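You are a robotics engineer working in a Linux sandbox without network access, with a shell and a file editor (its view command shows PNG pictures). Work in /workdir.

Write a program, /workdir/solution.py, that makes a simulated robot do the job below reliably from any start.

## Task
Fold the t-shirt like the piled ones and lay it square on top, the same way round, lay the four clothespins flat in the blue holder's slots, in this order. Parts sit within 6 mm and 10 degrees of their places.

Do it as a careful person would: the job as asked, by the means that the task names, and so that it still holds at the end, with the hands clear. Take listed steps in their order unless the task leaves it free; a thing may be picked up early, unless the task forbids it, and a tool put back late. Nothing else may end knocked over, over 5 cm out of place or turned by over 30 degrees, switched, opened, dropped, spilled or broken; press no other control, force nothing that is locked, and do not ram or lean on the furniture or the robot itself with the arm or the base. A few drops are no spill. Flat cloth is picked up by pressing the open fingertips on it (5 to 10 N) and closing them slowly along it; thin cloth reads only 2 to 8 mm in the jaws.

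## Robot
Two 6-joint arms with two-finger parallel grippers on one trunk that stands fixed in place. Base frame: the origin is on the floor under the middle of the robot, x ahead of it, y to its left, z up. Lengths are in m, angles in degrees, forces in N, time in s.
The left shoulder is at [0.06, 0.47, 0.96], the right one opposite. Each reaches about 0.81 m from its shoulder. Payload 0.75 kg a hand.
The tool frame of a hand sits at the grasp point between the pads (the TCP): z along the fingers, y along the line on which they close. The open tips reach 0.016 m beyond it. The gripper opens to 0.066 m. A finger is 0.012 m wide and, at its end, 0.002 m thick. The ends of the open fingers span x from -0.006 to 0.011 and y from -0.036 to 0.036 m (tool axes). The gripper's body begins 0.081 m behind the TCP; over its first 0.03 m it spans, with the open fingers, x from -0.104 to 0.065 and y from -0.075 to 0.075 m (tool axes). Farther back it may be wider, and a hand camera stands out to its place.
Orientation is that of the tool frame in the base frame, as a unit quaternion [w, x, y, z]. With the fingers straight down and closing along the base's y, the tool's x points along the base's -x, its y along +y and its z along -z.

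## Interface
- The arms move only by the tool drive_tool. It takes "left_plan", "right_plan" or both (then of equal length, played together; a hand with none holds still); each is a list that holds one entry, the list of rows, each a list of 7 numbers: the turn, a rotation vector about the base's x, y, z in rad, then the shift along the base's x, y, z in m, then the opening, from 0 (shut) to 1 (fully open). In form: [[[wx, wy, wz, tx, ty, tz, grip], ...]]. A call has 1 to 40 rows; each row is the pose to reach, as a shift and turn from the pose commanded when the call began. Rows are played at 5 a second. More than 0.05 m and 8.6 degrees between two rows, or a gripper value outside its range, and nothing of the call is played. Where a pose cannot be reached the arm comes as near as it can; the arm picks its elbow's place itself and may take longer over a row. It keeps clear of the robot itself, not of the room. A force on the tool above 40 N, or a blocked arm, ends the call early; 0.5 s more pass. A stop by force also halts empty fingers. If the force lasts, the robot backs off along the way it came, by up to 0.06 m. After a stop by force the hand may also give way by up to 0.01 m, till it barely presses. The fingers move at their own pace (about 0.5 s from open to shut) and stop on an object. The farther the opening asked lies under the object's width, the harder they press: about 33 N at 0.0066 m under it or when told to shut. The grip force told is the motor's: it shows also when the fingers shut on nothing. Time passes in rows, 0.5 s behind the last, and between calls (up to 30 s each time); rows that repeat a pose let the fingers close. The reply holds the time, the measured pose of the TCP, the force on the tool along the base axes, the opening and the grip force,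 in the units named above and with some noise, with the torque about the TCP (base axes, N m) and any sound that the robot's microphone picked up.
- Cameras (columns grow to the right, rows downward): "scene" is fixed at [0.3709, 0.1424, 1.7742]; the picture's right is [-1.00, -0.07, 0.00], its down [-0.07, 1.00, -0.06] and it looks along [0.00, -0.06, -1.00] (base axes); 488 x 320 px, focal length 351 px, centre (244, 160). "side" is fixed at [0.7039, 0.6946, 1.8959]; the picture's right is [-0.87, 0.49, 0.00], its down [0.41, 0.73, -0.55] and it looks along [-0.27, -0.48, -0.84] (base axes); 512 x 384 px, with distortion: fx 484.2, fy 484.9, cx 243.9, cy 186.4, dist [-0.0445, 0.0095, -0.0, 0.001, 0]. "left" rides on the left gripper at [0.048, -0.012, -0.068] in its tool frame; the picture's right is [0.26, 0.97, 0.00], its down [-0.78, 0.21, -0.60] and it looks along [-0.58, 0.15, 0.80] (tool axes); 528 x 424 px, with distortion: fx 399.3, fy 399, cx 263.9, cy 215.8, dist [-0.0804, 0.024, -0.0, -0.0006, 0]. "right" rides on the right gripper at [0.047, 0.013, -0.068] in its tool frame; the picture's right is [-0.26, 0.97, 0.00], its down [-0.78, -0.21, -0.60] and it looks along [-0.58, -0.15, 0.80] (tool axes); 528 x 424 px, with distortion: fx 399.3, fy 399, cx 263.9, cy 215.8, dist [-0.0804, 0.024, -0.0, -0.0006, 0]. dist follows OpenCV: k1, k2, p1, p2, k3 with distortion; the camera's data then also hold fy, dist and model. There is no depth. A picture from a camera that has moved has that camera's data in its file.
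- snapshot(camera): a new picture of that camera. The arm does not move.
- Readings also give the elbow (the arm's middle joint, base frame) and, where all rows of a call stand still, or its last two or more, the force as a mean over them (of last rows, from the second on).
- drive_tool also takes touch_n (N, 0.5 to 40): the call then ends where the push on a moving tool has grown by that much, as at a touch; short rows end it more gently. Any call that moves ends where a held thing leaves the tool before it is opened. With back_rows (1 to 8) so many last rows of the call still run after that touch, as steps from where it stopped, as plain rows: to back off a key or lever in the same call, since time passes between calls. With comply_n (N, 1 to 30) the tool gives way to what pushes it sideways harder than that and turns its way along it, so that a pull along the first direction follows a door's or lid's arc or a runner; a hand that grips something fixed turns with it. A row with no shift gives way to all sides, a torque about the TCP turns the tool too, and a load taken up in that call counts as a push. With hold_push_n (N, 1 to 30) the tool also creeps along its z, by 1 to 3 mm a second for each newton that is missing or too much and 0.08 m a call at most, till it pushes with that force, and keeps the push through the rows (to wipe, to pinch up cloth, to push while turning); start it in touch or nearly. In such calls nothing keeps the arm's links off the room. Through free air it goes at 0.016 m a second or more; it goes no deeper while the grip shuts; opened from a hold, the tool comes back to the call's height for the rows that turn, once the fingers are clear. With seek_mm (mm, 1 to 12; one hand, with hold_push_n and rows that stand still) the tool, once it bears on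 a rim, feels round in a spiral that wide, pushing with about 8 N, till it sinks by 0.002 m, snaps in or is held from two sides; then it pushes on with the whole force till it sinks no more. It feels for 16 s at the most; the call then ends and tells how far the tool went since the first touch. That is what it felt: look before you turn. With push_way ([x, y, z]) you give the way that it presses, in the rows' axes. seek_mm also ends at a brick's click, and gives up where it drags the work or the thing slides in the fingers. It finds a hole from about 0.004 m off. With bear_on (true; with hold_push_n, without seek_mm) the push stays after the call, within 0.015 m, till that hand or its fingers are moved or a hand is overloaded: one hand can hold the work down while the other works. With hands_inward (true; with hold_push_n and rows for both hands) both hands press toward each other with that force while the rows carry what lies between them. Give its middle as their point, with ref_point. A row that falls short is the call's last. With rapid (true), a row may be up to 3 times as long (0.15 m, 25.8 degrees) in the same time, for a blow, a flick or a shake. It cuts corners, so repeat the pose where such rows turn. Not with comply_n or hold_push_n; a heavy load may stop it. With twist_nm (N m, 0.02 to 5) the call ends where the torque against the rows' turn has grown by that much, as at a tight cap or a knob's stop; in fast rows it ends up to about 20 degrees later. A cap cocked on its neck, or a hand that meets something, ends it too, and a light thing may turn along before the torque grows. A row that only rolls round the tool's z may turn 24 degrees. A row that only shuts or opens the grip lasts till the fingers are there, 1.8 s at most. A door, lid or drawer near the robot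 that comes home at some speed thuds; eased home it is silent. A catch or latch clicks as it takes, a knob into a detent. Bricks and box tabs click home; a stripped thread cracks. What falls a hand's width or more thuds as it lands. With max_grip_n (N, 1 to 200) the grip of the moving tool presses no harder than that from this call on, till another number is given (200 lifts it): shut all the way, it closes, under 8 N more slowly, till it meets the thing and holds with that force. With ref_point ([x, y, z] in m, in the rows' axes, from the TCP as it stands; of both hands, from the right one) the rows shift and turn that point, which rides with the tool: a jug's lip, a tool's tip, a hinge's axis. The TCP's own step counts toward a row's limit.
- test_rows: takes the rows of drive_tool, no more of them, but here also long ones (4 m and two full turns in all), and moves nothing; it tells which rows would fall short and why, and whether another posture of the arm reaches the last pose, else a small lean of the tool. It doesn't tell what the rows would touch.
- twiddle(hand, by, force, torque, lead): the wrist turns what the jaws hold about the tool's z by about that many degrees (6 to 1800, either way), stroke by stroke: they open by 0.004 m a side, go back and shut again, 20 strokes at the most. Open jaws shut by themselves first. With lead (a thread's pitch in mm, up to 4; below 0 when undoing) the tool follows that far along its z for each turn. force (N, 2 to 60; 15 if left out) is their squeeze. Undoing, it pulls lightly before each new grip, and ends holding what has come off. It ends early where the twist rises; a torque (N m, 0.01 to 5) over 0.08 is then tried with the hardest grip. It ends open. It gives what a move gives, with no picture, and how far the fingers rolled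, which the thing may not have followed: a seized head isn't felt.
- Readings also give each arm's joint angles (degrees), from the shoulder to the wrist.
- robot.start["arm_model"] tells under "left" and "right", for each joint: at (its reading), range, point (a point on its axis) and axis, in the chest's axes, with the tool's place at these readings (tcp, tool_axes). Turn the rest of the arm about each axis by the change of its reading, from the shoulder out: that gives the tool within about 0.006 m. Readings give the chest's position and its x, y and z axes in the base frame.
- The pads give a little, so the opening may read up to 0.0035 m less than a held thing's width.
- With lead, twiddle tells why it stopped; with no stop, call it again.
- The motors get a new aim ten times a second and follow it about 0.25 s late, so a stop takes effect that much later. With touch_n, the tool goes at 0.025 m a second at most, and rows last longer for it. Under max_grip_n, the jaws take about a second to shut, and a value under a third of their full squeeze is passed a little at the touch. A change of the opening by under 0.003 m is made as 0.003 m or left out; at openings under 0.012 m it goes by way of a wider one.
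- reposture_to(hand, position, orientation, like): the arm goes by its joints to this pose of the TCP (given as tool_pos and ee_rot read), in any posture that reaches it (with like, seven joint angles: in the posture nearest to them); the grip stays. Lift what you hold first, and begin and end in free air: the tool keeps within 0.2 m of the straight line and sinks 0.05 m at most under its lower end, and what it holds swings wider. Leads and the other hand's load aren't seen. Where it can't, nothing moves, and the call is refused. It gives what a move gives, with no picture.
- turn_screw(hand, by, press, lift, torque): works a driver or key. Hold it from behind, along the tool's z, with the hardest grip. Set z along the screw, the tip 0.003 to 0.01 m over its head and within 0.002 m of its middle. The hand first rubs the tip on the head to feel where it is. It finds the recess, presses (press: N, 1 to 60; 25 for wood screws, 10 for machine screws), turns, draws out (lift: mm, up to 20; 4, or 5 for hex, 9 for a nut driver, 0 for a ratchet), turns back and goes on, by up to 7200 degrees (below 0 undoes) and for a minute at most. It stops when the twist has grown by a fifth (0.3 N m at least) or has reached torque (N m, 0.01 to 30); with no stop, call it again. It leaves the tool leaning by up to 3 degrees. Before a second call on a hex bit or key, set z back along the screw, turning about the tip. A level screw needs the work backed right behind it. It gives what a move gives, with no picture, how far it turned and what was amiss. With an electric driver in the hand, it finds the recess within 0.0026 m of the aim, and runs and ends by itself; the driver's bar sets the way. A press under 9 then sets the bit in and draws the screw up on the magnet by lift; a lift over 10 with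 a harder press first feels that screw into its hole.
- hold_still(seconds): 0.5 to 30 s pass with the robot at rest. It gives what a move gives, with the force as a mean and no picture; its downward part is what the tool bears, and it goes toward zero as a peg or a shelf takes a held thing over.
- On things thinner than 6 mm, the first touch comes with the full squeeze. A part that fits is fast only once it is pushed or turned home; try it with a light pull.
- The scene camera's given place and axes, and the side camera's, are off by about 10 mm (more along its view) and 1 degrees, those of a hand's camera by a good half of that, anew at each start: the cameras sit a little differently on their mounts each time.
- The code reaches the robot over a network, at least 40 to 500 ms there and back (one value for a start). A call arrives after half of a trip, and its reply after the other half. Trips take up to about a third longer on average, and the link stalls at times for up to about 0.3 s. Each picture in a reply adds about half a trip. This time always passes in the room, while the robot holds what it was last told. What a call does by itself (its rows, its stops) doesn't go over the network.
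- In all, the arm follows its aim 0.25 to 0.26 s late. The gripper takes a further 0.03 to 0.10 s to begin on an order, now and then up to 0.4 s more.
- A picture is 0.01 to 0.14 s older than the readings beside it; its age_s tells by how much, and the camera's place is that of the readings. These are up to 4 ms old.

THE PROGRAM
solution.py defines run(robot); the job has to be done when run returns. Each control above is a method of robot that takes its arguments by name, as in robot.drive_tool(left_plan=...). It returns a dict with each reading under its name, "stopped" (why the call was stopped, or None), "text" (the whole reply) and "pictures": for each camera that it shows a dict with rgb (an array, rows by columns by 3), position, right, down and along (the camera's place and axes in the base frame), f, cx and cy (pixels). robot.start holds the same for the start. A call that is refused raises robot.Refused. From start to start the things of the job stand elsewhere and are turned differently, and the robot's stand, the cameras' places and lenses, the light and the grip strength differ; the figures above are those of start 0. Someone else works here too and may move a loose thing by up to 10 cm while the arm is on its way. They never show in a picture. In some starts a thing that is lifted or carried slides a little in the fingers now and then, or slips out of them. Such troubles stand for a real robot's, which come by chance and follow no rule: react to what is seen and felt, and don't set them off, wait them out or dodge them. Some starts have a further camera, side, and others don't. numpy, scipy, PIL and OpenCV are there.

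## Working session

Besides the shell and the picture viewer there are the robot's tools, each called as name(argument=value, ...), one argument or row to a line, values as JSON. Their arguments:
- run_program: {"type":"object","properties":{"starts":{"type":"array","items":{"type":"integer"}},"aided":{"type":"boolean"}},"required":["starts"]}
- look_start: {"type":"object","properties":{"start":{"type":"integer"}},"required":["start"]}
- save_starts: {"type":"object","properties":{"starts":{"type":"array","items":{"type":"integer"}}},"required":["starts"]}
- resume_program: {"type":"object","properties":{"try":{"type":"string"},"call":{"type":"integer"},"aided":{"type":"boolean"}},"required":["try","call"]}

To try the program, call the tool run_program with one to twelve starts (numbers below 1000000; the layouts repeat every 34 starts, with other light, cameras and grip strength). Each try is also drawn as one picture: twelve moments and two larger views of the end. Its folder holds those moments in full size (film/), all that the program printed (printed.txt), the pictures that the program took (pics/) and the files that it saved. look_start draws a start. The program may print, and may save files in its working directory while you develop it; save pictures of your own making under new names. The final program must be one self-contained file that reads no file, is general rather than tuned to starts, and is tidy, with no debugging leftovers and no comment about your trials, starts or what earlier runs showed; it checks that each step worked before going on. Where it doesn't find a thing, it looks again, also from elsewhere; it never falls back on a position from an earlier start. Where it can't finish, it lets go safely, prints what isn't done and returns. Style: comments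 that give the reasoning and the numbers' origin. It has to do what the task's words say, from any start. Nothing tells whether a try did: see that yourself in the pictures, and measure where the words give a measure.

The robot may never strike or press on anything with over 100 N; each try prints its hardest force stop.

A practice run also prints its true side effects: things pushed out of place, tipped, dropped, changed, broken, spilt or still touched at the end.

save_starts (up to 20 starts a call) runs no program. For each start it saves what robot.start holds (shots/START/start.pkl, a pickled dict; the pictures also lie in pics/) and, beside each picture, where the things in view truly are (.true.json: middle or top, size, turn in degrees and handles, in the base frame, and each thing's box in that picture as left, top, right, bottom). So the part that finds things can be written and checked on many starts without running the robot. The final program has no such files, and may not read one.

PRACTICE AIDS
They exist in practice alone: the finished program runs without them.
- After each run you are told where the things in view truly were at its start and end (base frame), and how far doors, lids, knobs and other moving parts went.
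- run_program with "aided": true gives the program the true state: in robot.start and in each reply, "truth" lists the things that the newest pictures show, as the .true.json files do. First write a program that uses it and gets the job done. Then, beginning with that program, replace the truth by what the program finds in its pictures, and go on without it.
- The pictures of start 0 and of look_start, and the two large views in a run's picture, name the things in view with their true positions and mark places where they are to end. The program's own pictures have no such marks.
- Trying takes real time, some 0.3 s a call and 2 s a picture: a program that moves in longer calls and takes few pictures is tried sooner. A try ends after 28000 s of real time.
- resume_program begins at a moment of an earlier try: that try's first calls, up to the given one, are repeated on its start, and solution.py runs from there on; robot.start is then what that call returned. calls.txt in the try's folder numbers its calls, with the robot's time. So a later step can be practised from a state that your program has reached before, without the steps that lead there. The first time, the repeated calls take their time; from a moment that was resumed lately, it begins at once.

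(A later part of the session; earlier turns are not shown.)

View /workdir/pics/a.png

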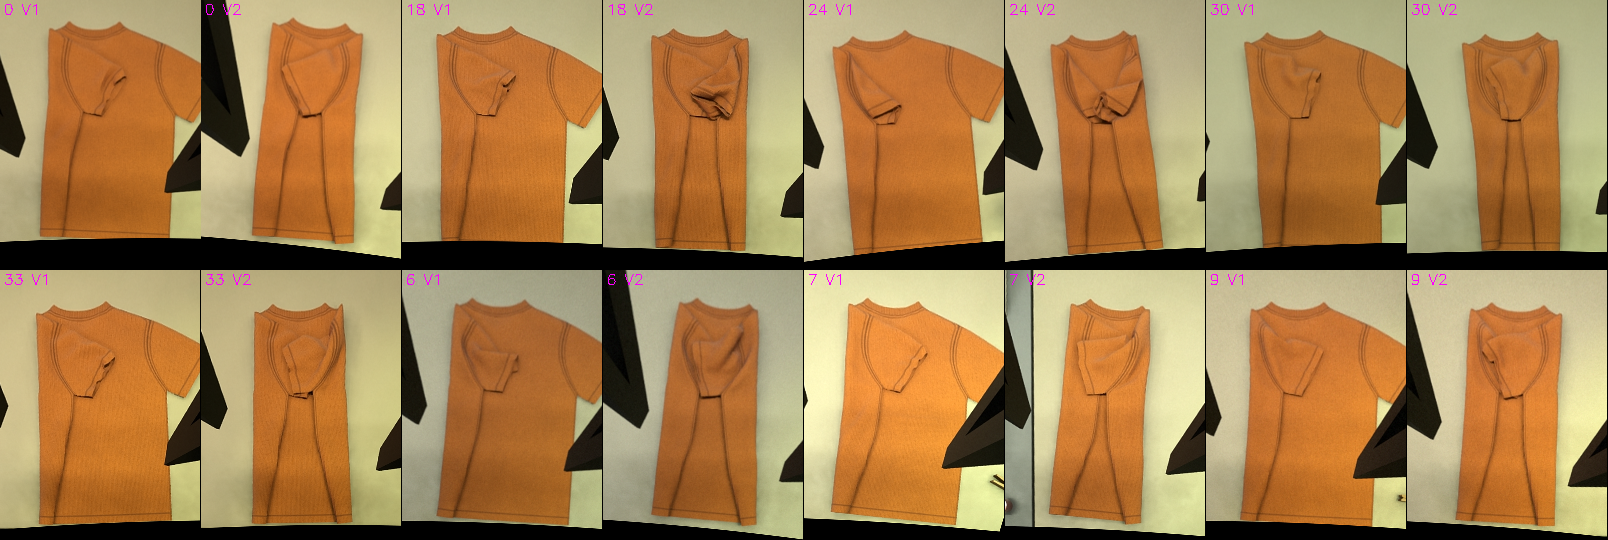

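```bash
cd /workdir; ls; ls dev; wc -l dev/*.py
```

```text
build.py
dev
ids.json
layouts.txt
log.txt
m.py
mont.py
pics
runs
shots
show.py
solution.py
start0
t.py
base.py
cam.py
dbg.py
e1.py
e2.py
e3.py
e4.py
e5.py
f1_geom.py
f2_cam.py
f3_arm.py
f4_calib.py
kin.py
x1.py
x2.py
x3.py
x4.py
xc.py
  114 dev/base.py
   90 dev/cam.py
   50 dev/dbg.py
   22 dev/e1.py
   53 dev/e2.py
   45 dev/e3.py
   16 dev/e4.py
   26 dev/e5.py
  135 dev/f1_geom.py
  109 dev/f2_cam.py
  104 dev/f3_arm.py
   62 dev/f4_calib.py
   17 dev/kin.py
   44 dev/x1.py
   15 dev/x2.py
   81 dev/x3.py
   31 dev/x4.py
   92 dev/xc.py
 1106 total
```

```bash
cd /workdir; cat dev/f1_geom.py dev/f2_cam.py dev/f3_arm.py
```

```text
import cv2
import numpy as np
from scipy.optimize import least_squares
from scipy.spatial.transform import Rotation

# ---------------------------------------------------------------- geometry
# Metres throughout. Headings and leans are in degrees, joint angles in radians.

TABLE = 0.74                                  # height of the table top
UP = np.array([0.0, 0.0, 1.0])
DOWN = np.diag([-1.0, 1.0, -1.0])             # tool axes, fingers down and closing along y
TIP = np.array([0.003, 0.0, 0.016])           # middle of the fingers' ends, tool frame
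FULL_GAP = 0.066


def unit(heading):
    """Level unit vector with this heading."""
    return np.array([np.cos(np.radians(heading)), np.sin(np.radians(heading)), 0.0])


def heading_of(v):
    return float(np.degrees(np.arctan2(v[1], v[0])))


def wrap(angle, period=360.0):
    return (angle + period / 2) % period - period / 2


def turn(rotvec):
    return Rotation.from_rotvec(rotvec).as_matrix()


def rotvec(R):
    return Rotation.from_matrix(R).as_rotvec()


def about_y(a):
    return np.array([[np.cos(a), 0, np.sin(a)], [0, 1, 0], [-np.sin(a), 0, np.cos(a)]])


def about_z(a):
    return np.array([[np.cos(a), -np.sin(a), 0], [np.sin(a), np.cos(a), 0], [0, 0, 1]])


def tipped(lean, toward):
    """The turn that swings downward fingers by `lean` toward a heading."""
    return turn(unit(toward - 90) * np.radians(lean))


def tool_axes(yaw, lean=0.0, toward=None):
    """Fingers down, the camera facing `yaw`, the jaws closing across it; then leaned."""
    return tipped(lean, yaw if toward is None else toward) @ about_z(np.radians(yaw)) @ DOWN


def blend(R0, R1, share):
    return turn(rotvec(R1 @ R0.T) * share) @ R0


class Frame:
    """A place on the table: u runs along its heading, v to the left of that."""

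    def __init__(self, x, y, yaw):
        self.origin, self.yaw = np.array([x, y, TABLE]), yaw
        self.u, self.v = unit(yaw), unit(yaw + 90)

    def __call__(self, u, v, height=0.0):
        return self.origin + u * self.u + v * self.v + height * UP

    def local(self, points):
        return (np.asarray(points) - self.origin) @ np.stack([self.u, self.v], 1)

    def shifted(self, u, v, yaw=0.0):
        return Frame(*self(u, v)[:2], self.yaw + yaw)


def signed_distance(points, polygon):
    """Distance of 2-D points from an anticlockwise polygon, negative inside."""
    side = np.roll(polygon, -1, 0) - polygon
    to = points[:, None] - polygon
    off = to - np.clip((to * side).sum(-1) / (side * side).sum(-1), 0, 1)[..., None] * side
    size = np.linalg.norm(off, axis=-1)
    each, k = np.arange(len(points)), size.argmin(1)
    return size[each, k] * np.sign(side[k, 1] * off[each, k, 0] - side[k, 0] * off[each, k, 1])


# Both arms, from robot.start["arm_model"]: the shoulder turns and pitches, the elbow
# pitches, the wrist rolls, pitches and rolls. The rolls of the left arm are mirrored.
SHOULDER = {"left": np.array([0.06, 0.47, 0.96]), "right": np.array([0.06, -0.47, 0.96])}
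MIRROR = {"left": -1.0, "right": 1.0}
UPPER_ARM, FOREARM, HAND = np.array([0.06, 0.0, 0.3]), 0.3, 0.2
SHOULDER_STOP = np.radians(70)


def forward(side, q):
    """Fingertip and tool axes at six joint angles."""
    m = MIRROR[side]
    upper = about_z(m * q[0]) @ about_y(q[1])
    fore = upper @ about_y(q[2])
    R = fore @ about_z(m * q[3]) @ about_y(q[4]) @ about_z(m * q[5])
    return SHOULDER[side] + upper @ UPPER_ARM + fore[:, 2] * FOREARM + R @ (TIP + HAND * UP), R


def inverse(side, tip, R):
    """Joint angles with the elbow up and the forearm rolled by less than a quarter turn."""
    m = MIRROR[side]
    wrist = tip - R @ (TIP + HAND * UP) - SHOULDER[side]
    swing, out = np.arctan2(wrist[1], wrist[0]), np.hypot(wrist[0], wrist[1])
    a, b, crook = np.linalg.norm(UPPER_ARM), FOREARM, np.arctan2(UPPER_ARM[0], UPPER_ARM[2])
    bend = np.arccos(np.clip((wrist @ wrist - a * a - b * b) / (2 * a * b), -1, 1))
    pitch = np.arctan2(out, wrist[2]) - np.arctan2(b * np.sin(bend), a + b * np.cos(bend)) - crook
    W = (about_z(swing) @ about_y(pitch + bend + crook)).T @ R
    s = 1.0 if W[0, 2] >= 0 else -1.0
    return np.array([m * swing, pitch, bend + crook, m * np.arctan2(s * W[1, 2], s * W[0, 2]),
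                     s * np.arccos(np.clip(W[2, 2], -1, 1)), m * np.arctan2(s * W[2, 1], -s * W[2, 0])])


def spare_reach(side, tip, R):
    """How much farther out the wrist could go. Low down, the shoulder's stop sets the limit."""
    wrist = tip - R @ (TIP + HAND * UP) - SHOULDER[side]
    out, height = np.hypot(wrist[0], wrist[1]), wrist[2]
    elbow = about_y(SHOULDER_STOP) @ UPPER_ARM
    if height < 0.09:
        return elbow[0] + np.sqrt(max(FOREARM ** 2 - (height - elbow[2]) ** 2, 0)) - out - 0.004
    return np.linalg.norm(UPPER_ARM) + FOREARM - 0.008 - np.hypot(out, height)


def within_reach(side, tip, R, margin=0.015, most=90):
    """R, leaned away from the shoulder as little as it takes to reach the tip."""
    away = heading_of(tip - SHOULDER[side])
    for lean in range(most + 1):
        leaned = tipped(lean, away) @ R
        if spare_reach(side, tip, leaned) >= margin:
            break
    return leaned

# ---------------------------------------------------------------- pictures

class Picture:
    """An image with its lens and the camera's place and axes (right, down, along)."""

    def __init__(self, data):
        self.rgb = data["rgb"]
        self.K = np.array([[data["f"], 0, data["cx"]], [0, data.get("fy", data["f"]), data["cy"]], [0, 0, 1]])
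        self.dist = np.array(data.get("dist", np.zeros(5)), float)
        self.place = np.array(data["position"], float)
        self.axes = Rotation.from_matrix(np.stack([data["right"], data["down"], data["along"]], 1)).as_matrix()

    def rays(self, pixels):
        """Rays through pixels, in the camera's own axes."""
        flat = cv2.undistortPoints(np.asarray(pixels, float).reshape(-1, 1, 2), self.K, self.dist).reshape(-1, 2)
        return np.c_[flat, np.ones(len(flat))]

    def pixels(self, points):
        seen = (np.asarray(points) - self.place) @ self.axes
        depth = np.maximum(seen[..., 2], 1e-3)
        x, y = seen[..., 0] / depth, seen[..., 1] / depth
        k1, k2, p1, p2, k3 = self.dist
        r2 = np.minimum(x * x + y * y, 1.5)            # the polynomial folds back far outside the frame
        gain = 1 + k1 * r2 + k2 * r2 ** 2 + k3 * r2 ** 3
        x, y = (x * gain + 2 * p1 * x * y + p2 * (r2 + 2 * x * x),
                y * gain + 2 * p2 * x * y + p1 * (r2 + 2 * y * y))
        return np.clip(np.stack([x, y], -1) * self.K.diagonal()[:2] + self.K[:2, 2], -1e4, 1e4)

    def on_plane(self, pixels, z):
        return meet_plane(self.place, self.rays(pixels) @ self.axes.T, z)


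def meet_plane(place, rays, z):
    return place + rays * ((z - place[2]) / np.minimum(rays[:, 2], -1e-3))[:, None]


def colours(rgb):
    """Masks of orange cloth and of bare table.

    (R - G) / (R + G) keeps its value in shadow and under a colour cast: the cloth gives over
    0.15, table and wooden pins under 0.1.
    """
    r, g, b = cv2.split(cv2.GaussianBlur(rgb.astype(np.float32), (0, 0), 0.8))
    redness = (r - g) / (r + g + 30)
    return (redness > 0.125) & (r > 60), (redness < 0.07) & (g > 85) & (b < g + 15)


def cloth_rim(picture):
    """Pixels along the line where cloth meets bare table."""
    cloth, table = colours(picture.rgb)
    cloth = cv2.morphologyEx(cloth.astype(np.uint8), cv2.MORPH_OPEN, np.ones((3, 3), np.uint8))
    by_table = cv2.dilate(table.astype(np.uint8), np.ones((7, 7), np.uint8))
    by_table[:2], by_table[-2:], by_table[:, :2], by_table[:, -2:] = 0, 0, 0, 0
    found = [np.zeros((0, 2))]
    for contour in cv2.findContours(cloth, cv2.RETR_EXTERNAL, cv2.CHAIN_APPROX_NONE)[0]:
        if cv2.contourArea(contour) > 150:
            p = contour[:, 0]
            along = np.roll(p, -3, 0) - np.roll(p, 3, 0)
            along = along / np.maximum(np.linalg.norm(along, axis=1), 1e-6)[:, None]
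            # A contour runs through the last cloth pixels, about half a pixel inside the edge.
            found.append((p + 0.4 * np.c_[-along[:, 1], along[:, 0]])[by_table[p[:, 1], p[:, 0]] > 0])
    return np.concatenate(found)


def thinned(points, most):
    return points[np.linspace(0, len(points) - 1, min(most, len(points))).astype(int)]


# The last 30 mm of a finger as the hand camera sees it (tool frame, y counted from the pad).
FINGER = np.array([[0.0134, 0.0144, -0.014], [0.008, -0.0002, 0.016],
                   [-0.0021, -0.0003, 0.016], [-0.0125, 0.0023, -0.014]])


def fit_mount(picture, place, axes, gap):
    """The hand camera's true place and axes in the tool frame, from the dark fingers' outline.

    Also gives how many outline pixels lie within 1.5 px of the fitted fingers.
    """
    value = cv2.GaussianBlur(picture.rgb.max(2).astype(np.float32), (0, 0), 0.8)
    box = np.ones((9, 9), np.uint8)
    high, low = cv2.dilate(value, box), cv2.erode(value, box)
    dark = (value < 75) | ((high - low > 70) & (value < (high + low) / 2) & (low < 60))
    dark = cv2.morphologyEx(dark.astype(np.uint8), cv2.MORPH_OPEN, np.ones((3, 3), np.uint8))
    contours = cv2.findContours(dark, cv2.RETR_EXTERNAL, cv2.CHAIN_APPROX_NONE)[0]
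    rim = np.concatenate([c[:, 0] for c in contours if cv2.contourArea(c) > 3000] + [np.zeros((0, 2), int)])
    rim = rim[(high[rim[:, 1], rim[:, 0]] > 110) & (rim.min(1) > 3) & (rim[:, 0] < value.shape[1] - 4)]
    if len(rim) < 100:
        return place, axes, 0
    seen, focal = picture.rays(rim)[:, :2], picture.K[0, 0]

    def view(x, points):
        p = (points - place - x[:3]) @ turn(x[3:]) @ axes
        return p[:, :2] / p[:, 2:]

    def misses(x, seen):
        both = np.array([signed_distance(seen, view(x, (FINGER + [0, gap / 2, 0]) * [1, s, 1])[::-s])
                         for s in (-1, 1)])
        return both[abs(both).argmin(0), np.arange(len(seen))] * focal

    x = np.zeros(6)
    for gate, scale in ((60, 10), (25, 5), (10, 2), (4, 1)):
        tips = view(x, np.array([[0, -gap / 2, TIP[2]], [0, gap / 2, TIP[2]]]))
        near = np.linalg.norm(seen[:, None] - tips, axis=-1).min(1) * focal < 85
        used = seen[near & (abs(misses(x, seen)) < gate)]
        # Two fingertips fix the camera's place far better than its turn, which is held back.
        x = least_squares(lambda x: np.r_[misses(x, used), x[:3] / 0.005, x[3:] / 0.003], x,
                          loss="soft_l1", f_scale=scale, x_scale=0.005).x
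    return place + x[:3], turn(x[3:]) @ axes, int((abs(misses(x, used)) < 1.5).sum())

# ---------------------------------------------------------------- arms

# Friction makes each joint stop short of its command by about this much, in the way it last moved.
DEAD_BAND = np.radians([0.5, 0.45, 0.4, 0.2, 0.35, 0.4])
ROW_STEP, ROW_TURN = 0.036, 6.5        # leaves room under drive_tool's 0.05 m and 8.6 degrees for the above


class Arm:
    """One arm, moved in true fingertip poses: its joints' errors and friction are allowed for."""

    def __init__(self, robot, side):
        self.robot, self.side = robot, side
        self.reading = robot.start
        self.grip = float(np.clip(self.gap / FULL_GAP, 0, 1))
        self.offsets = np.zeros(6)     # true minus read joint angles
        self.slack = np.zeros(6)       # how far each joint's command is ahead of the joint
        self.mount = None              # the hand camera's place and axes in the tool frame

    @property
    def gap(self):
        return self.reading[self.side + "_finger_gap"]

    @property
    def force(self):
        return np.array(self.reading[self.side + "_contact_force"])

    def read_pose(self):
        w, x, y, z = self.reading[self.side + "_ee_rot"]
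        R = Rotation.from_quat([x, y, z, w]).as_matrix()
        return np.array(self.reading[self.side + "_tool_pos"]) + R @ TIP, R

    @property
    def joints(self):
        return inverse(self.side, *self.read_pose())

    @property
    def tip(self):
        return forward(self.side, self.joints + self.offsets)[0]

    @property
    def axes(self):
        return forward(self.side, self.joints + self.offsets)[1]

    def send(self, rows, **options):
        """Play rows of turn, shift and opening. True if they ran to their end."""
        self.reading = self.robot.drive_tool(**{self.side + "_plan": [[list(map(float, r)) for r in rows]]}, **options)
        self.grip = float(rows[-1][6])
        if self.reading["stopped"]:
            self.slack = np.zeros(6)   # a stop sets the command to where the tool got
        return not self.reading["stopped"]

    def move(self, way, grip=None, pace=1.0, **options):
        """Go through poses (tip, axes) in straight lines, the opening changing evenly to `grip`."""
        poses = [(self.tip, self.axes)]
        for tip, R in way:
            tip0, R0 = poses[-1]
            swing = np.linalg.norm(rotvec(R @ R0.T))
            n = int(max((np.linalg.norm(tip - tip0) + TIP[2] * swing) / ROW_STEP, np.degrees(swing) / ROW_TURN) / pace) + 1
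            poses += [(tip0 + (tip - tip0) * k / n, blend(R0, R, k / n)) for k in range(1, n + 1)]
        grips = np.linspace(self.grip, self.grip if grip is None else grip, len(poses))
        for first in range(1, len(poses), 40):
            q, slack, rows = self.joints, self.slack, []
            tip0, R0 = forward(self.side, q + slack)
            for pose, opening in zip(poses[first:first + 40], grips[first:]):
                goal = inverse(self.side, *pose) - self.offsets
                slack = np.where(abs(goal - q) > np.radians(0.04), np.sign(goal - q) * DEAD_BAND, slack)
                q = goal
                tip, R = forward(self.side, q + slack)
                rows.append([*rotvec(R @ R0.T), *(tip - R @ TIP - tip0 + R0 @ TIP), opening])
            if not self.send(rows, **options):
                return False
            self.slack = np.clip(slack + q - self.joints, -DEAD_BAND, DEAD_BAND)
        return True

    def settle(self, tip, R, within=0.001):
        """Small moves until the fingertip is read at its goal."""
        for _ in range(4):
            if np.linalg.norm(self.tip - tip) < within or not self.move([(tip, R)]):
                break

    def look(self):
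        """A new picture from the hand camera, placed where the camera truly is."""
        self.reading = {**self.reading, **self.robot.snapshot(camera=self.side)}
        picture = Picture(self.reading["pictures"][self.side])
        tip, R = self.read_pose()
        picture.side, picture.joints, picture.gap = self.side, self.joints, self.gap
        picture.given_mount = R.T @ (picture.place - tip) + TIP, R.T @ picture.axes
        if self.mount is None:
            self.mount = picture.given_mount
        picture.place, picture.axes = camera_pose(self.side, picture.joints + self.offsets, self.mount)
        return picture

    def view_pose(self, spot, distance, yaw, lean):
        """The pose that shows a spot from this distance, above the fingertips in the picture."""
        R = tool_axes(yaw, lean)
        sight = np.array([-0.42, -0.15 * MIRROR[self.side], 0.89])
        tip = spot - R @ (sight * distance + [0.045, 0, -0.084])
        return tip, within_reach(self.side, tip, R)


def camera_pose(side, q, mount):
    tip, R = forward(side, q)
    return tip + R @ (mount[0] - TIP), R @ mount[1]
```

```bash
cd /workdir; cat dev/f4_calib.py dev/dbg.py dev/xc.py
```

```text
# ---------------------------------------------------------------- the flat shirt, and calibration on it

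# Half the outline of the flat shirt as (u from the hem, v from its middle line), measured in the
# hand camera's pictures: hem corner, armpit, the cuff's two ends, shoulder, collar, nape.
HALF_SHIRT = [(0.0, 0.166), (0.265, 0.166), (0.250, 0.204), (0.342, 0.261), (0.3995, 0.163),
              (0.438, 0.067), (0.449, 0.054), (0.436, 0.026), (0.434, 0.0)]
SHIRT = np.array([(u, -v) for u, v in HALF_SHIRT] + HALF_SHIRT[-2::-1])
RIM_Z = TABLE + 0.003                  # the flat shirt's rim

# What is expected of each unknown: six joint offsets, then the hand camera's turn about the fingertips.
ARM_DOUBT = np.radians([1.0, 0.6, 0.5, 3.0, 2.0, 3.0, 0.3, 0.3, 0.05])


def robust_fit(misses, doubt, scales):
    """Least squares whose misses count less beyond each scale in turn; `doubt` holds the unknowns near 0."""
    x = np.zeros(len(doubt))
    for scale in scales:
        for _ in range(4):
            miss = misses(x)
            slope = np.stack([misses(x + step) - miss for step in np.eye(len(x)) * 1e-5], 1) / 1e-5
            weight = 1 / (1 + (miss / scale) ** 2) / scale ** 2
            x = x - np.linalg.solve(slope.T @ (slope * weight[:, None]) + np.diag(doubt ** -2.0),
                                    slope.T @ (weight * miss) + x / doubt ** 2)
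    return x


def calibrate(arms, pictures, shirt):
    """Fit the arms' joint offsets, and the shirt's place, to hand pictures of the flat shirt.

    The offsets, a few degrees at the wrist, hardly change during a job, so one fit serves all of it.
    Returns the shirt's frame and each picture's median miss.
    """
    for arm in arms:
        own = [p for p in pictures if p.side == arm.side]
        for p in own:
            p.fitted_mount = getattr(p, "fitted_mount", None) or fit_mount(p, *p.given_mount, p.gap)
        place, axes, _ = max((p.fitted_mount for p in own), key=lambda fitted: fitted[2])
        arm.mount = place, axes
    rims = [p.rays(thinned(rim, 80)) if len(rim := cloth_rim(p)) else np.zeros((0, 3)) for p in pictures]

    def model(x):
        frame = shirt.shifted(x[0], x[1], np.degrees(x[2]))
        return frame, {arm.side: (own[:6], (TIP + turn(own[6:]) @ (arm.mount[0] - TIP), turn(own[6:]) @ arm.mount[1]))
                       for arm, own in zip(arms, x[3:].reshape(-1, 9))}

    def misses(x):
        """For each picture, how far its rim lies off the outline, as an angle at the camera."""
        frame, fitted = model(x)
        for p, rays in zip(pictures, rims):
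            offsets, mount = fitted[p.side]
            place, axes = camera_pose(p.side, p.joints + offsets, mount)
            points = meet_plane(place, rays @ axes.T, RIM_Z)
            yield signed_distance(frame.local(points), SHIRT) / np.linalg.norm(points - place, axis=1)

    doubt = np.concatenate([[0.05, 0.05, 0.1]] + [ARM_DOUBT] * len(arms))
    x = robust_fit(lambda x: np.concatenate(list(misses(x))), doubt, (0.1, 0.05, 0.025, 0.012, 0.008))
    left_over = [float(np.median(abs(miss))) if len(miss) else np.inf for miss in misses(x)]
    frame, fitted = model(x)
    for arm in arms:
        arm.offsets, arm.mount = fitted[arm.side]
    return frame, left_over

import pickle, time
LOG = open('log.txt', 'w')
np.set_printoptions(suppress=True, linewidth=170, precision=4)
def log(*a): print(*a, file=LOG, flush=True)
TRUTH = [None]
def thing(name):
    return [t for t in TRUTH[0] or [] if t['name'] == name]
def true_frame(truth):
    sh = [t for t in truth if t['name'] == 'orange t-shirt'][0]
    oc = np.array(sh['own_corners']); o = (oc[0] + oc[1]) / 2
    return Frame(o[0], o[1], heading_of(np.array(sh['neck']) - o))
def report(S, tag):
    sh = thing('orange t-shirt')
    if not sh: log(tag, 'no truth'); return
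    sh = sh[0]
    log('>>', tag, [tuple(int(round(1000 * x)) for x in [*S.local(np.array(p)), p[2] - TABLE]) for p in sh['own_corners'] + [sh['neck']]], sh['lies_open'], round((sh['top_z'] - TABLE) * 1000))
def keep(p, tag, at=None):
    pic = dict(rgb=p.rgb, f=p.K[0, 0], fy=p.K[1, 1], cx=p.K[0, 2], cy=p.K[1, 2], dist=p.dist, position=p.place, right=p.axes[:, 0], down=p.axes[:, 1], along=p.axes[:, 2])
    pickle.dump(dict(pic=pic, truth=TRUTH[0], at=at, extra={k: v for k, v in vars(p).items() if k != 'rgb'}), open(f'{tag}.pkl', 'wb'))
    return p
def snap(arm, tag, at=None):
    p = arm.look(); TRUTH[0] = arm.reading.get('truth'); return keep(p, tag, at)
def fixed(robot, cam, tag):
    if cam not in robot.start['pictures']: cam = 'scene'
    r = robot.snapshot(camera=cam); TRUTH[0] = r.get('truth'); return keep(Picture(r['pictures'][cam]), tag)
def show(arm, tag, S=None):
    r = arm.reading; tip = arm.tip
    if S is not None: tip = np.r_[S.local(tip), tip[2] - TABLE]
    log(f"{tag} t={r['clock']} w={time.time()%10000:.0f} {arm.side[0]} tip={(tip*1000).round(1)} z={arm.axes[:,2].round(2)} q={np.degrees(arm.joints).round()} F={arm.force} gap={arm.gap} gf={r[arm.side+'_grasp_force']} {(r.get('stopped') or '')[:70]}")
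LEFT_VIEWS = [(0.2, 0, 0.42, -15, -10), (0.25, 0.1, 0.3, -60, 0), (0.1, -0.05, 0.3, -90, -20), (0.3, -0.17, 0.25, -20, 20), (0.28, 0.1, 0.3, 60, 0), (0.02, 0.12, 0.2, 80, -10)]
RIGHT_VIEWS = [(0.2, -0.1, 0.45, 45, 10), (0.3, -0.2, 0.3, 40, 25), (0.2, -0.1, 0.45, 80, 10), (0.05, -0.12, 0.3, 130, 0)]
def setup(robot, both=False):
    L, R = Arm(robot, 'left'), Arm(robot, 'right'); S = true_frame(robot.start['truth']); pics = []
    for arm, views in ((L, LEFT_VIEWS), (R, RIGHT_VIEWS))[:1 + both]:
        for u, v, d, yaw, lean in views:
            arm.move([arm.view_pose(S(u, v), d, yaw, lean)]); pics.append(snap(arm, f'C{len(pics)}'))
        if both and arm is L: L.move([(np.array([0.3, 0.5, 1.0]), tool_axes(0))])
    if both: R.move([(np.array([0.3, -0.35, 1.0]), tool_axes(0))])
    S1, miss = calibrate([L, R][:1 + both], pics, S)
    log('calib', np.degrees(L.offsets).round(2), np.degrees(R.offsets).round(2), (S.local(S1.origin) * 1000).round(1), round(S1.yaw - S.yaw, 2), (np.array(miss) * 1000).round(1))
    return L, R, S1, S

_move = Arm.move
def _checked(self, way, *a, **k):
    ok = _move(self, way, *a, **k)
    miss = np.linalg.norm(self.tip - way[-1][0])
    extra = [l for l in self.reading['text'].split('\n') if ':' not in l[:32] and 'joints allow' not in l and 'as much as was asked' not in l]
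    if miss > 0.02 or not ok: log('   SHORT', self.side, round(miss, 3), way[-1][0].round(3), self.reading['stopped'], ' | '.join(extra)[:300], [l for l in self.reading['text'].split('\n') if 'short' in l][:1])
    return ok
Arm.move = _checked
def refit(pictures, frame, spot, radius, polygon=SHIRT):
    points = np.concatenate([p.on_plane(cloth_rim(p), RIM_Z) for p in pictures])
    points = thinned(points[np.linalg.norm(points[:, :2] - frame(*spot)[:2], axis=1) < radius], 200)
    def moved(x):
        yaw = frame.yaw + np.degrees(x[2]); o = frame(*spot) + [x[0], x[1], 0] - spot[0] * unit(yaw) - spot[1] * unit(yaw + 90)
        return Frame(o[0], o[1], yaw)
    x = robust_fit(lambda x: signed_distance(moved(x).local(points), polygon), np.array([0.02, 0.02, 0.15]), (0.02, 0.008, 0.003))
    log('  refit', len(points), (x * [1000, 1000, 57.3]).round(1), np.median(abs(signed_distance(moved(x).local(points), polygon))).round(4))
    return moved(x)
def pinch_axes(arm, spot, inward, hand, tilt):
    """hand=+1: camera faces 90 deg left of inward"""
    yaw = inward + 90 * hand
    out = wrap(heading_of(spot - SHOULDER[arm.side]) - yaw)
    for lean in range(0, 41):
        R = tipped(lean, yaw if abs(out) < 90 else yaw + 180) @ tool_axes(yaw, tilt, inward)
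        if spare_reach(arm.side, spot, R) > 0.015: break
    return R
def edge_pinch(arm, edge, inward, hand, S, gap=0.022, outside=0.004, tilt=8, push=6, tag='p'):
    spot = edge + unit(inward) * (gap / 2 - outside); op = gap / FULL_GAP
    R = pinch_axes(arm, spot, inward, hand, tilt)
    arm.move([(spot + UP * 0.06, R)], grip=op)
    arm.move([(spot + UP * 0.022, R)])
    arm.move([(spot + UP * 0.013, R)]); arm.settle(spot + UP * 0.013, R, 0.0015); show(arm, 'hover', S)
    arm.move([(spot + UP * 0.006, R)]); show(arm, 'low', S)
    wig = arm.axes[:, 0] * [1, 1, 0] * 0.0003; n = 5
    arm.send([[0] * 6 + [op]] * 3 + [[0, 0, 0, *(wig * (k % 2 * 2 - 1)), op * (1 - k / n)] for k in range(1, n + 1)] + [[0] * 7], hold_push_n=push, push_way=[0, 0, -1]); show(arm, 'pinch', S)
    return R
def carry(arm, start, end, R0, R1, arc, S, T, zend=0.02, bow=np.zeros(3), tag='f'):
    mid, half = (start + end) / 2, (start - end) / 2; r = np.linalg.norm(half)
    way = []
    for a in np.arange(15, 181, 15):
        p = mid + half * np.cos(np.radians(a)) + (UP * arc * r + bow) * np.sin(np.radians(a)) + UP * (0.008 + (zend - 0.008) * a / 180)
        way.append((p, within_reach(arm.side, p, blend(R0, R1, a / 180))))
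    arm.move(way[:-1]); arm.move(way[-1:]); show(arm, 'down', S)
def release(arm, S, op=0.22):
    R, p = arm.axes, arm.tip
    arm.send([[0] * 6 + [op]])
    back = -R[:, 2] * [1, 1, 0]; back /= max(np.linalg.norm(back), 0.3)
    way = [p + back * 0.025 + UP * 0.008, p + back * 0.035 + UP * 0.06]
    arm.move([(w, within_reach(arm.side, w, R)) for w in way], pace=0.6)
CUFF0, CUFF1 = np.array([0.250, 0.204]), np.array([0.342, 0.261])
def fold_edge(L, S, T, sg, u, du, F, arc=0.8, slack=0.012, tag='h'):
    R0 = edge_pinch(L, S(u, sg * 0.166), S.yaw - sg * 90, sg, S)
    R1 = tool_axes(S.yaw, 45, S.yaw + sg * 90)
    carry(L, S(u, sg * 0.159), S(u + du, sg * (2 * F - 0.166 + 0.008 + slack)), R0, R1, arc, S, T)
    release(L, S)
def fold_cuff(L, S, T, sg, s, du, F, arc=0.6, bow=0.0, slack=0.012, tag='c', tn=32):
    u, w = CUFF0 + s * (CUFF1 - CUFF0)
    L.move([L.view_pose(S(u - 0.03, sg * (w - 0.02)), 0.22, S.yaw + sg * 32, 0)], grip=1)
    C = refit([snap(L, tag + 'v')], S.shifted(-0.035 + sg * w * sg * 0.21, -sg * 0.02 - sg * 0.21 * u, sg * 12), (u, sg * w), 0.075); report(T, tag + 'v')
    R0 = edge_pinch(L, C(u, sg * w), C.yaw + sg * (32 - 90), sg, S)
    R1 = tool_axes(S.yaw - sg * tn, 45, S.yaw - sg * tn + sg * 90)
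    u1, w1 = u + 0.527 * 0.008, w - 0.85 * 0.008
    carry(L, C(u1, sg * w1), S(u1 + du, sg * (2 * F - w1 + slack)), R0, R1, arc, S, T, bow=S.u * bow)
    release(L, S)
def overview(L, S, T, tag):
    L.move([L.view_pose(S(0.14, 0.02), 0.44, S.yaw - 15, -12)], grip=1)
    p = snap(L, tag); report(T, tag); return p

def blob(p, near, z, yaw):
    res = 0.002; g = np.arange(-0.35, 0.35, res); F = Frame(near[0], near[1], yaw)
    U, V = np.meshgrid(g, g, indexing='ij'); uv = p.pixels(F.origin + U[..., None] * F.u + V[..., None] * F.v + UP * z).astype(np.float32)
    m = cv2.remap(colours(p.rgb)[0].astype(np.uint8), uv[..., 0], uv[..., 1], cv2.INTER_NEAREST)
    m = cv2.morphologyEx(m, cv2.MORPH_CLOSE, np.ones((5, 5), np.uint8))
    cs = [c for c in cv2.findContours(m, cv2.RETR_EXTERNAL, cv2.CHAIN_APPROX_NONE)[0] if cv2.contourArea(c) > 1500]
    c = max(cs, key=lambda c: cv2.pointPolygonTest(c, (175, 175), True))
    (cv_, cu), (a, b), ang = cv2.minAreaRect(c)
    d = wrap(-ang, 90); e = np.array([np.cos(np.radians(d)), np.sin(np.radians(d))]); P = c[:, 0, ::-1] * res - 0.35
    pu, pv = P @ e, P @ [-e[1], e[0]]
    B = F.shifted(0, 0, d).shifted(pu.min(), (pv.min() + pv.max()) / 2)
    log('  blob', B.origin.round(3), round(B.yaw, 1), 'len', round(np.ptp(pu), 3), 'wid', round(np.ptp(pv), 3), 'fill', round(cv2.contourArea(c) / a / b, 2))
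    return B, np.ptp(pu), np.ptp(pv)
def park(arm):
    t = arm.tip; p = np.array([0.3, -0.52 * MIRROR[arm.side], 1.02]); up = np.r_[t[:2], max(t[2], 0.9)]
    arm.move([(up, within_reach(arm.side, up, arm.axes)), (p, tool_axes(0))], grip=1)

def fold_side(L, S, T, sg, s, du, F, arc, zend, tag, slack=0.012, tn=32, bow=0.0):
    u, w = CUFF0 + s * (CUFF1 - CUFF0)
    L.move([L.view_pose(S(u - 0.01, sg * (w - 0.01)), 0.22, S.yaw + sg * 32, 0)], grip=1)
    C = refit([snap(L, tag + 'v')], S, (u, sg * w), 0.075); report(T, tag + 'v')
    R0 = edge_pinch(L, C(u, sg * w), C.yaw + sg * (32 - 90), sg, S)
    R1 = tool_axes(S.yaw - sg * tn, 45, S.yaw - sg * tn + sg * 90)
    u1, w1 = u + 0.527 * 0.008, w - 0.85 * 0.008
    carry(L, C(u1, sg * w1), S(u1 + du, sg * (2 * F - w1 + slack)), R0, R1, arc, S, T, zend=zend, bow=S.u * bow)
    release(L, S)
def slide(arm, c0, c1, yaw, dyaw, S, push=4, z=0.012):
    R = within_reach(arm.side, c0, tool_axes(yaw))
    arm.move([(c0 + UP * (z + 0.05), R)], grip=1); arm.move([(c0 + UP * z, R)])
    arm.send([[0] * 6 + [1]] * 5, hold_push_n=push, push_way=[0, 0, -1]); show(arm, 'press', S)
    t = arm.tip; end = t + (c1 - c0) * [1, 1, 0]; n = int(abs(dyaw) // 20) + 1
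    arm.move([(t + (end - t) * k / n, about_z(np.radians(dyaw * k / n)) @ arm.axes) for k in range(1, n + 1)], pace=0.5, hold_push_n=push, push_way=[0, 0, -1]); show(arm, 'slid', S)
    arm.move([(arm.tip + UP * 0.06, arm.axes)])
```

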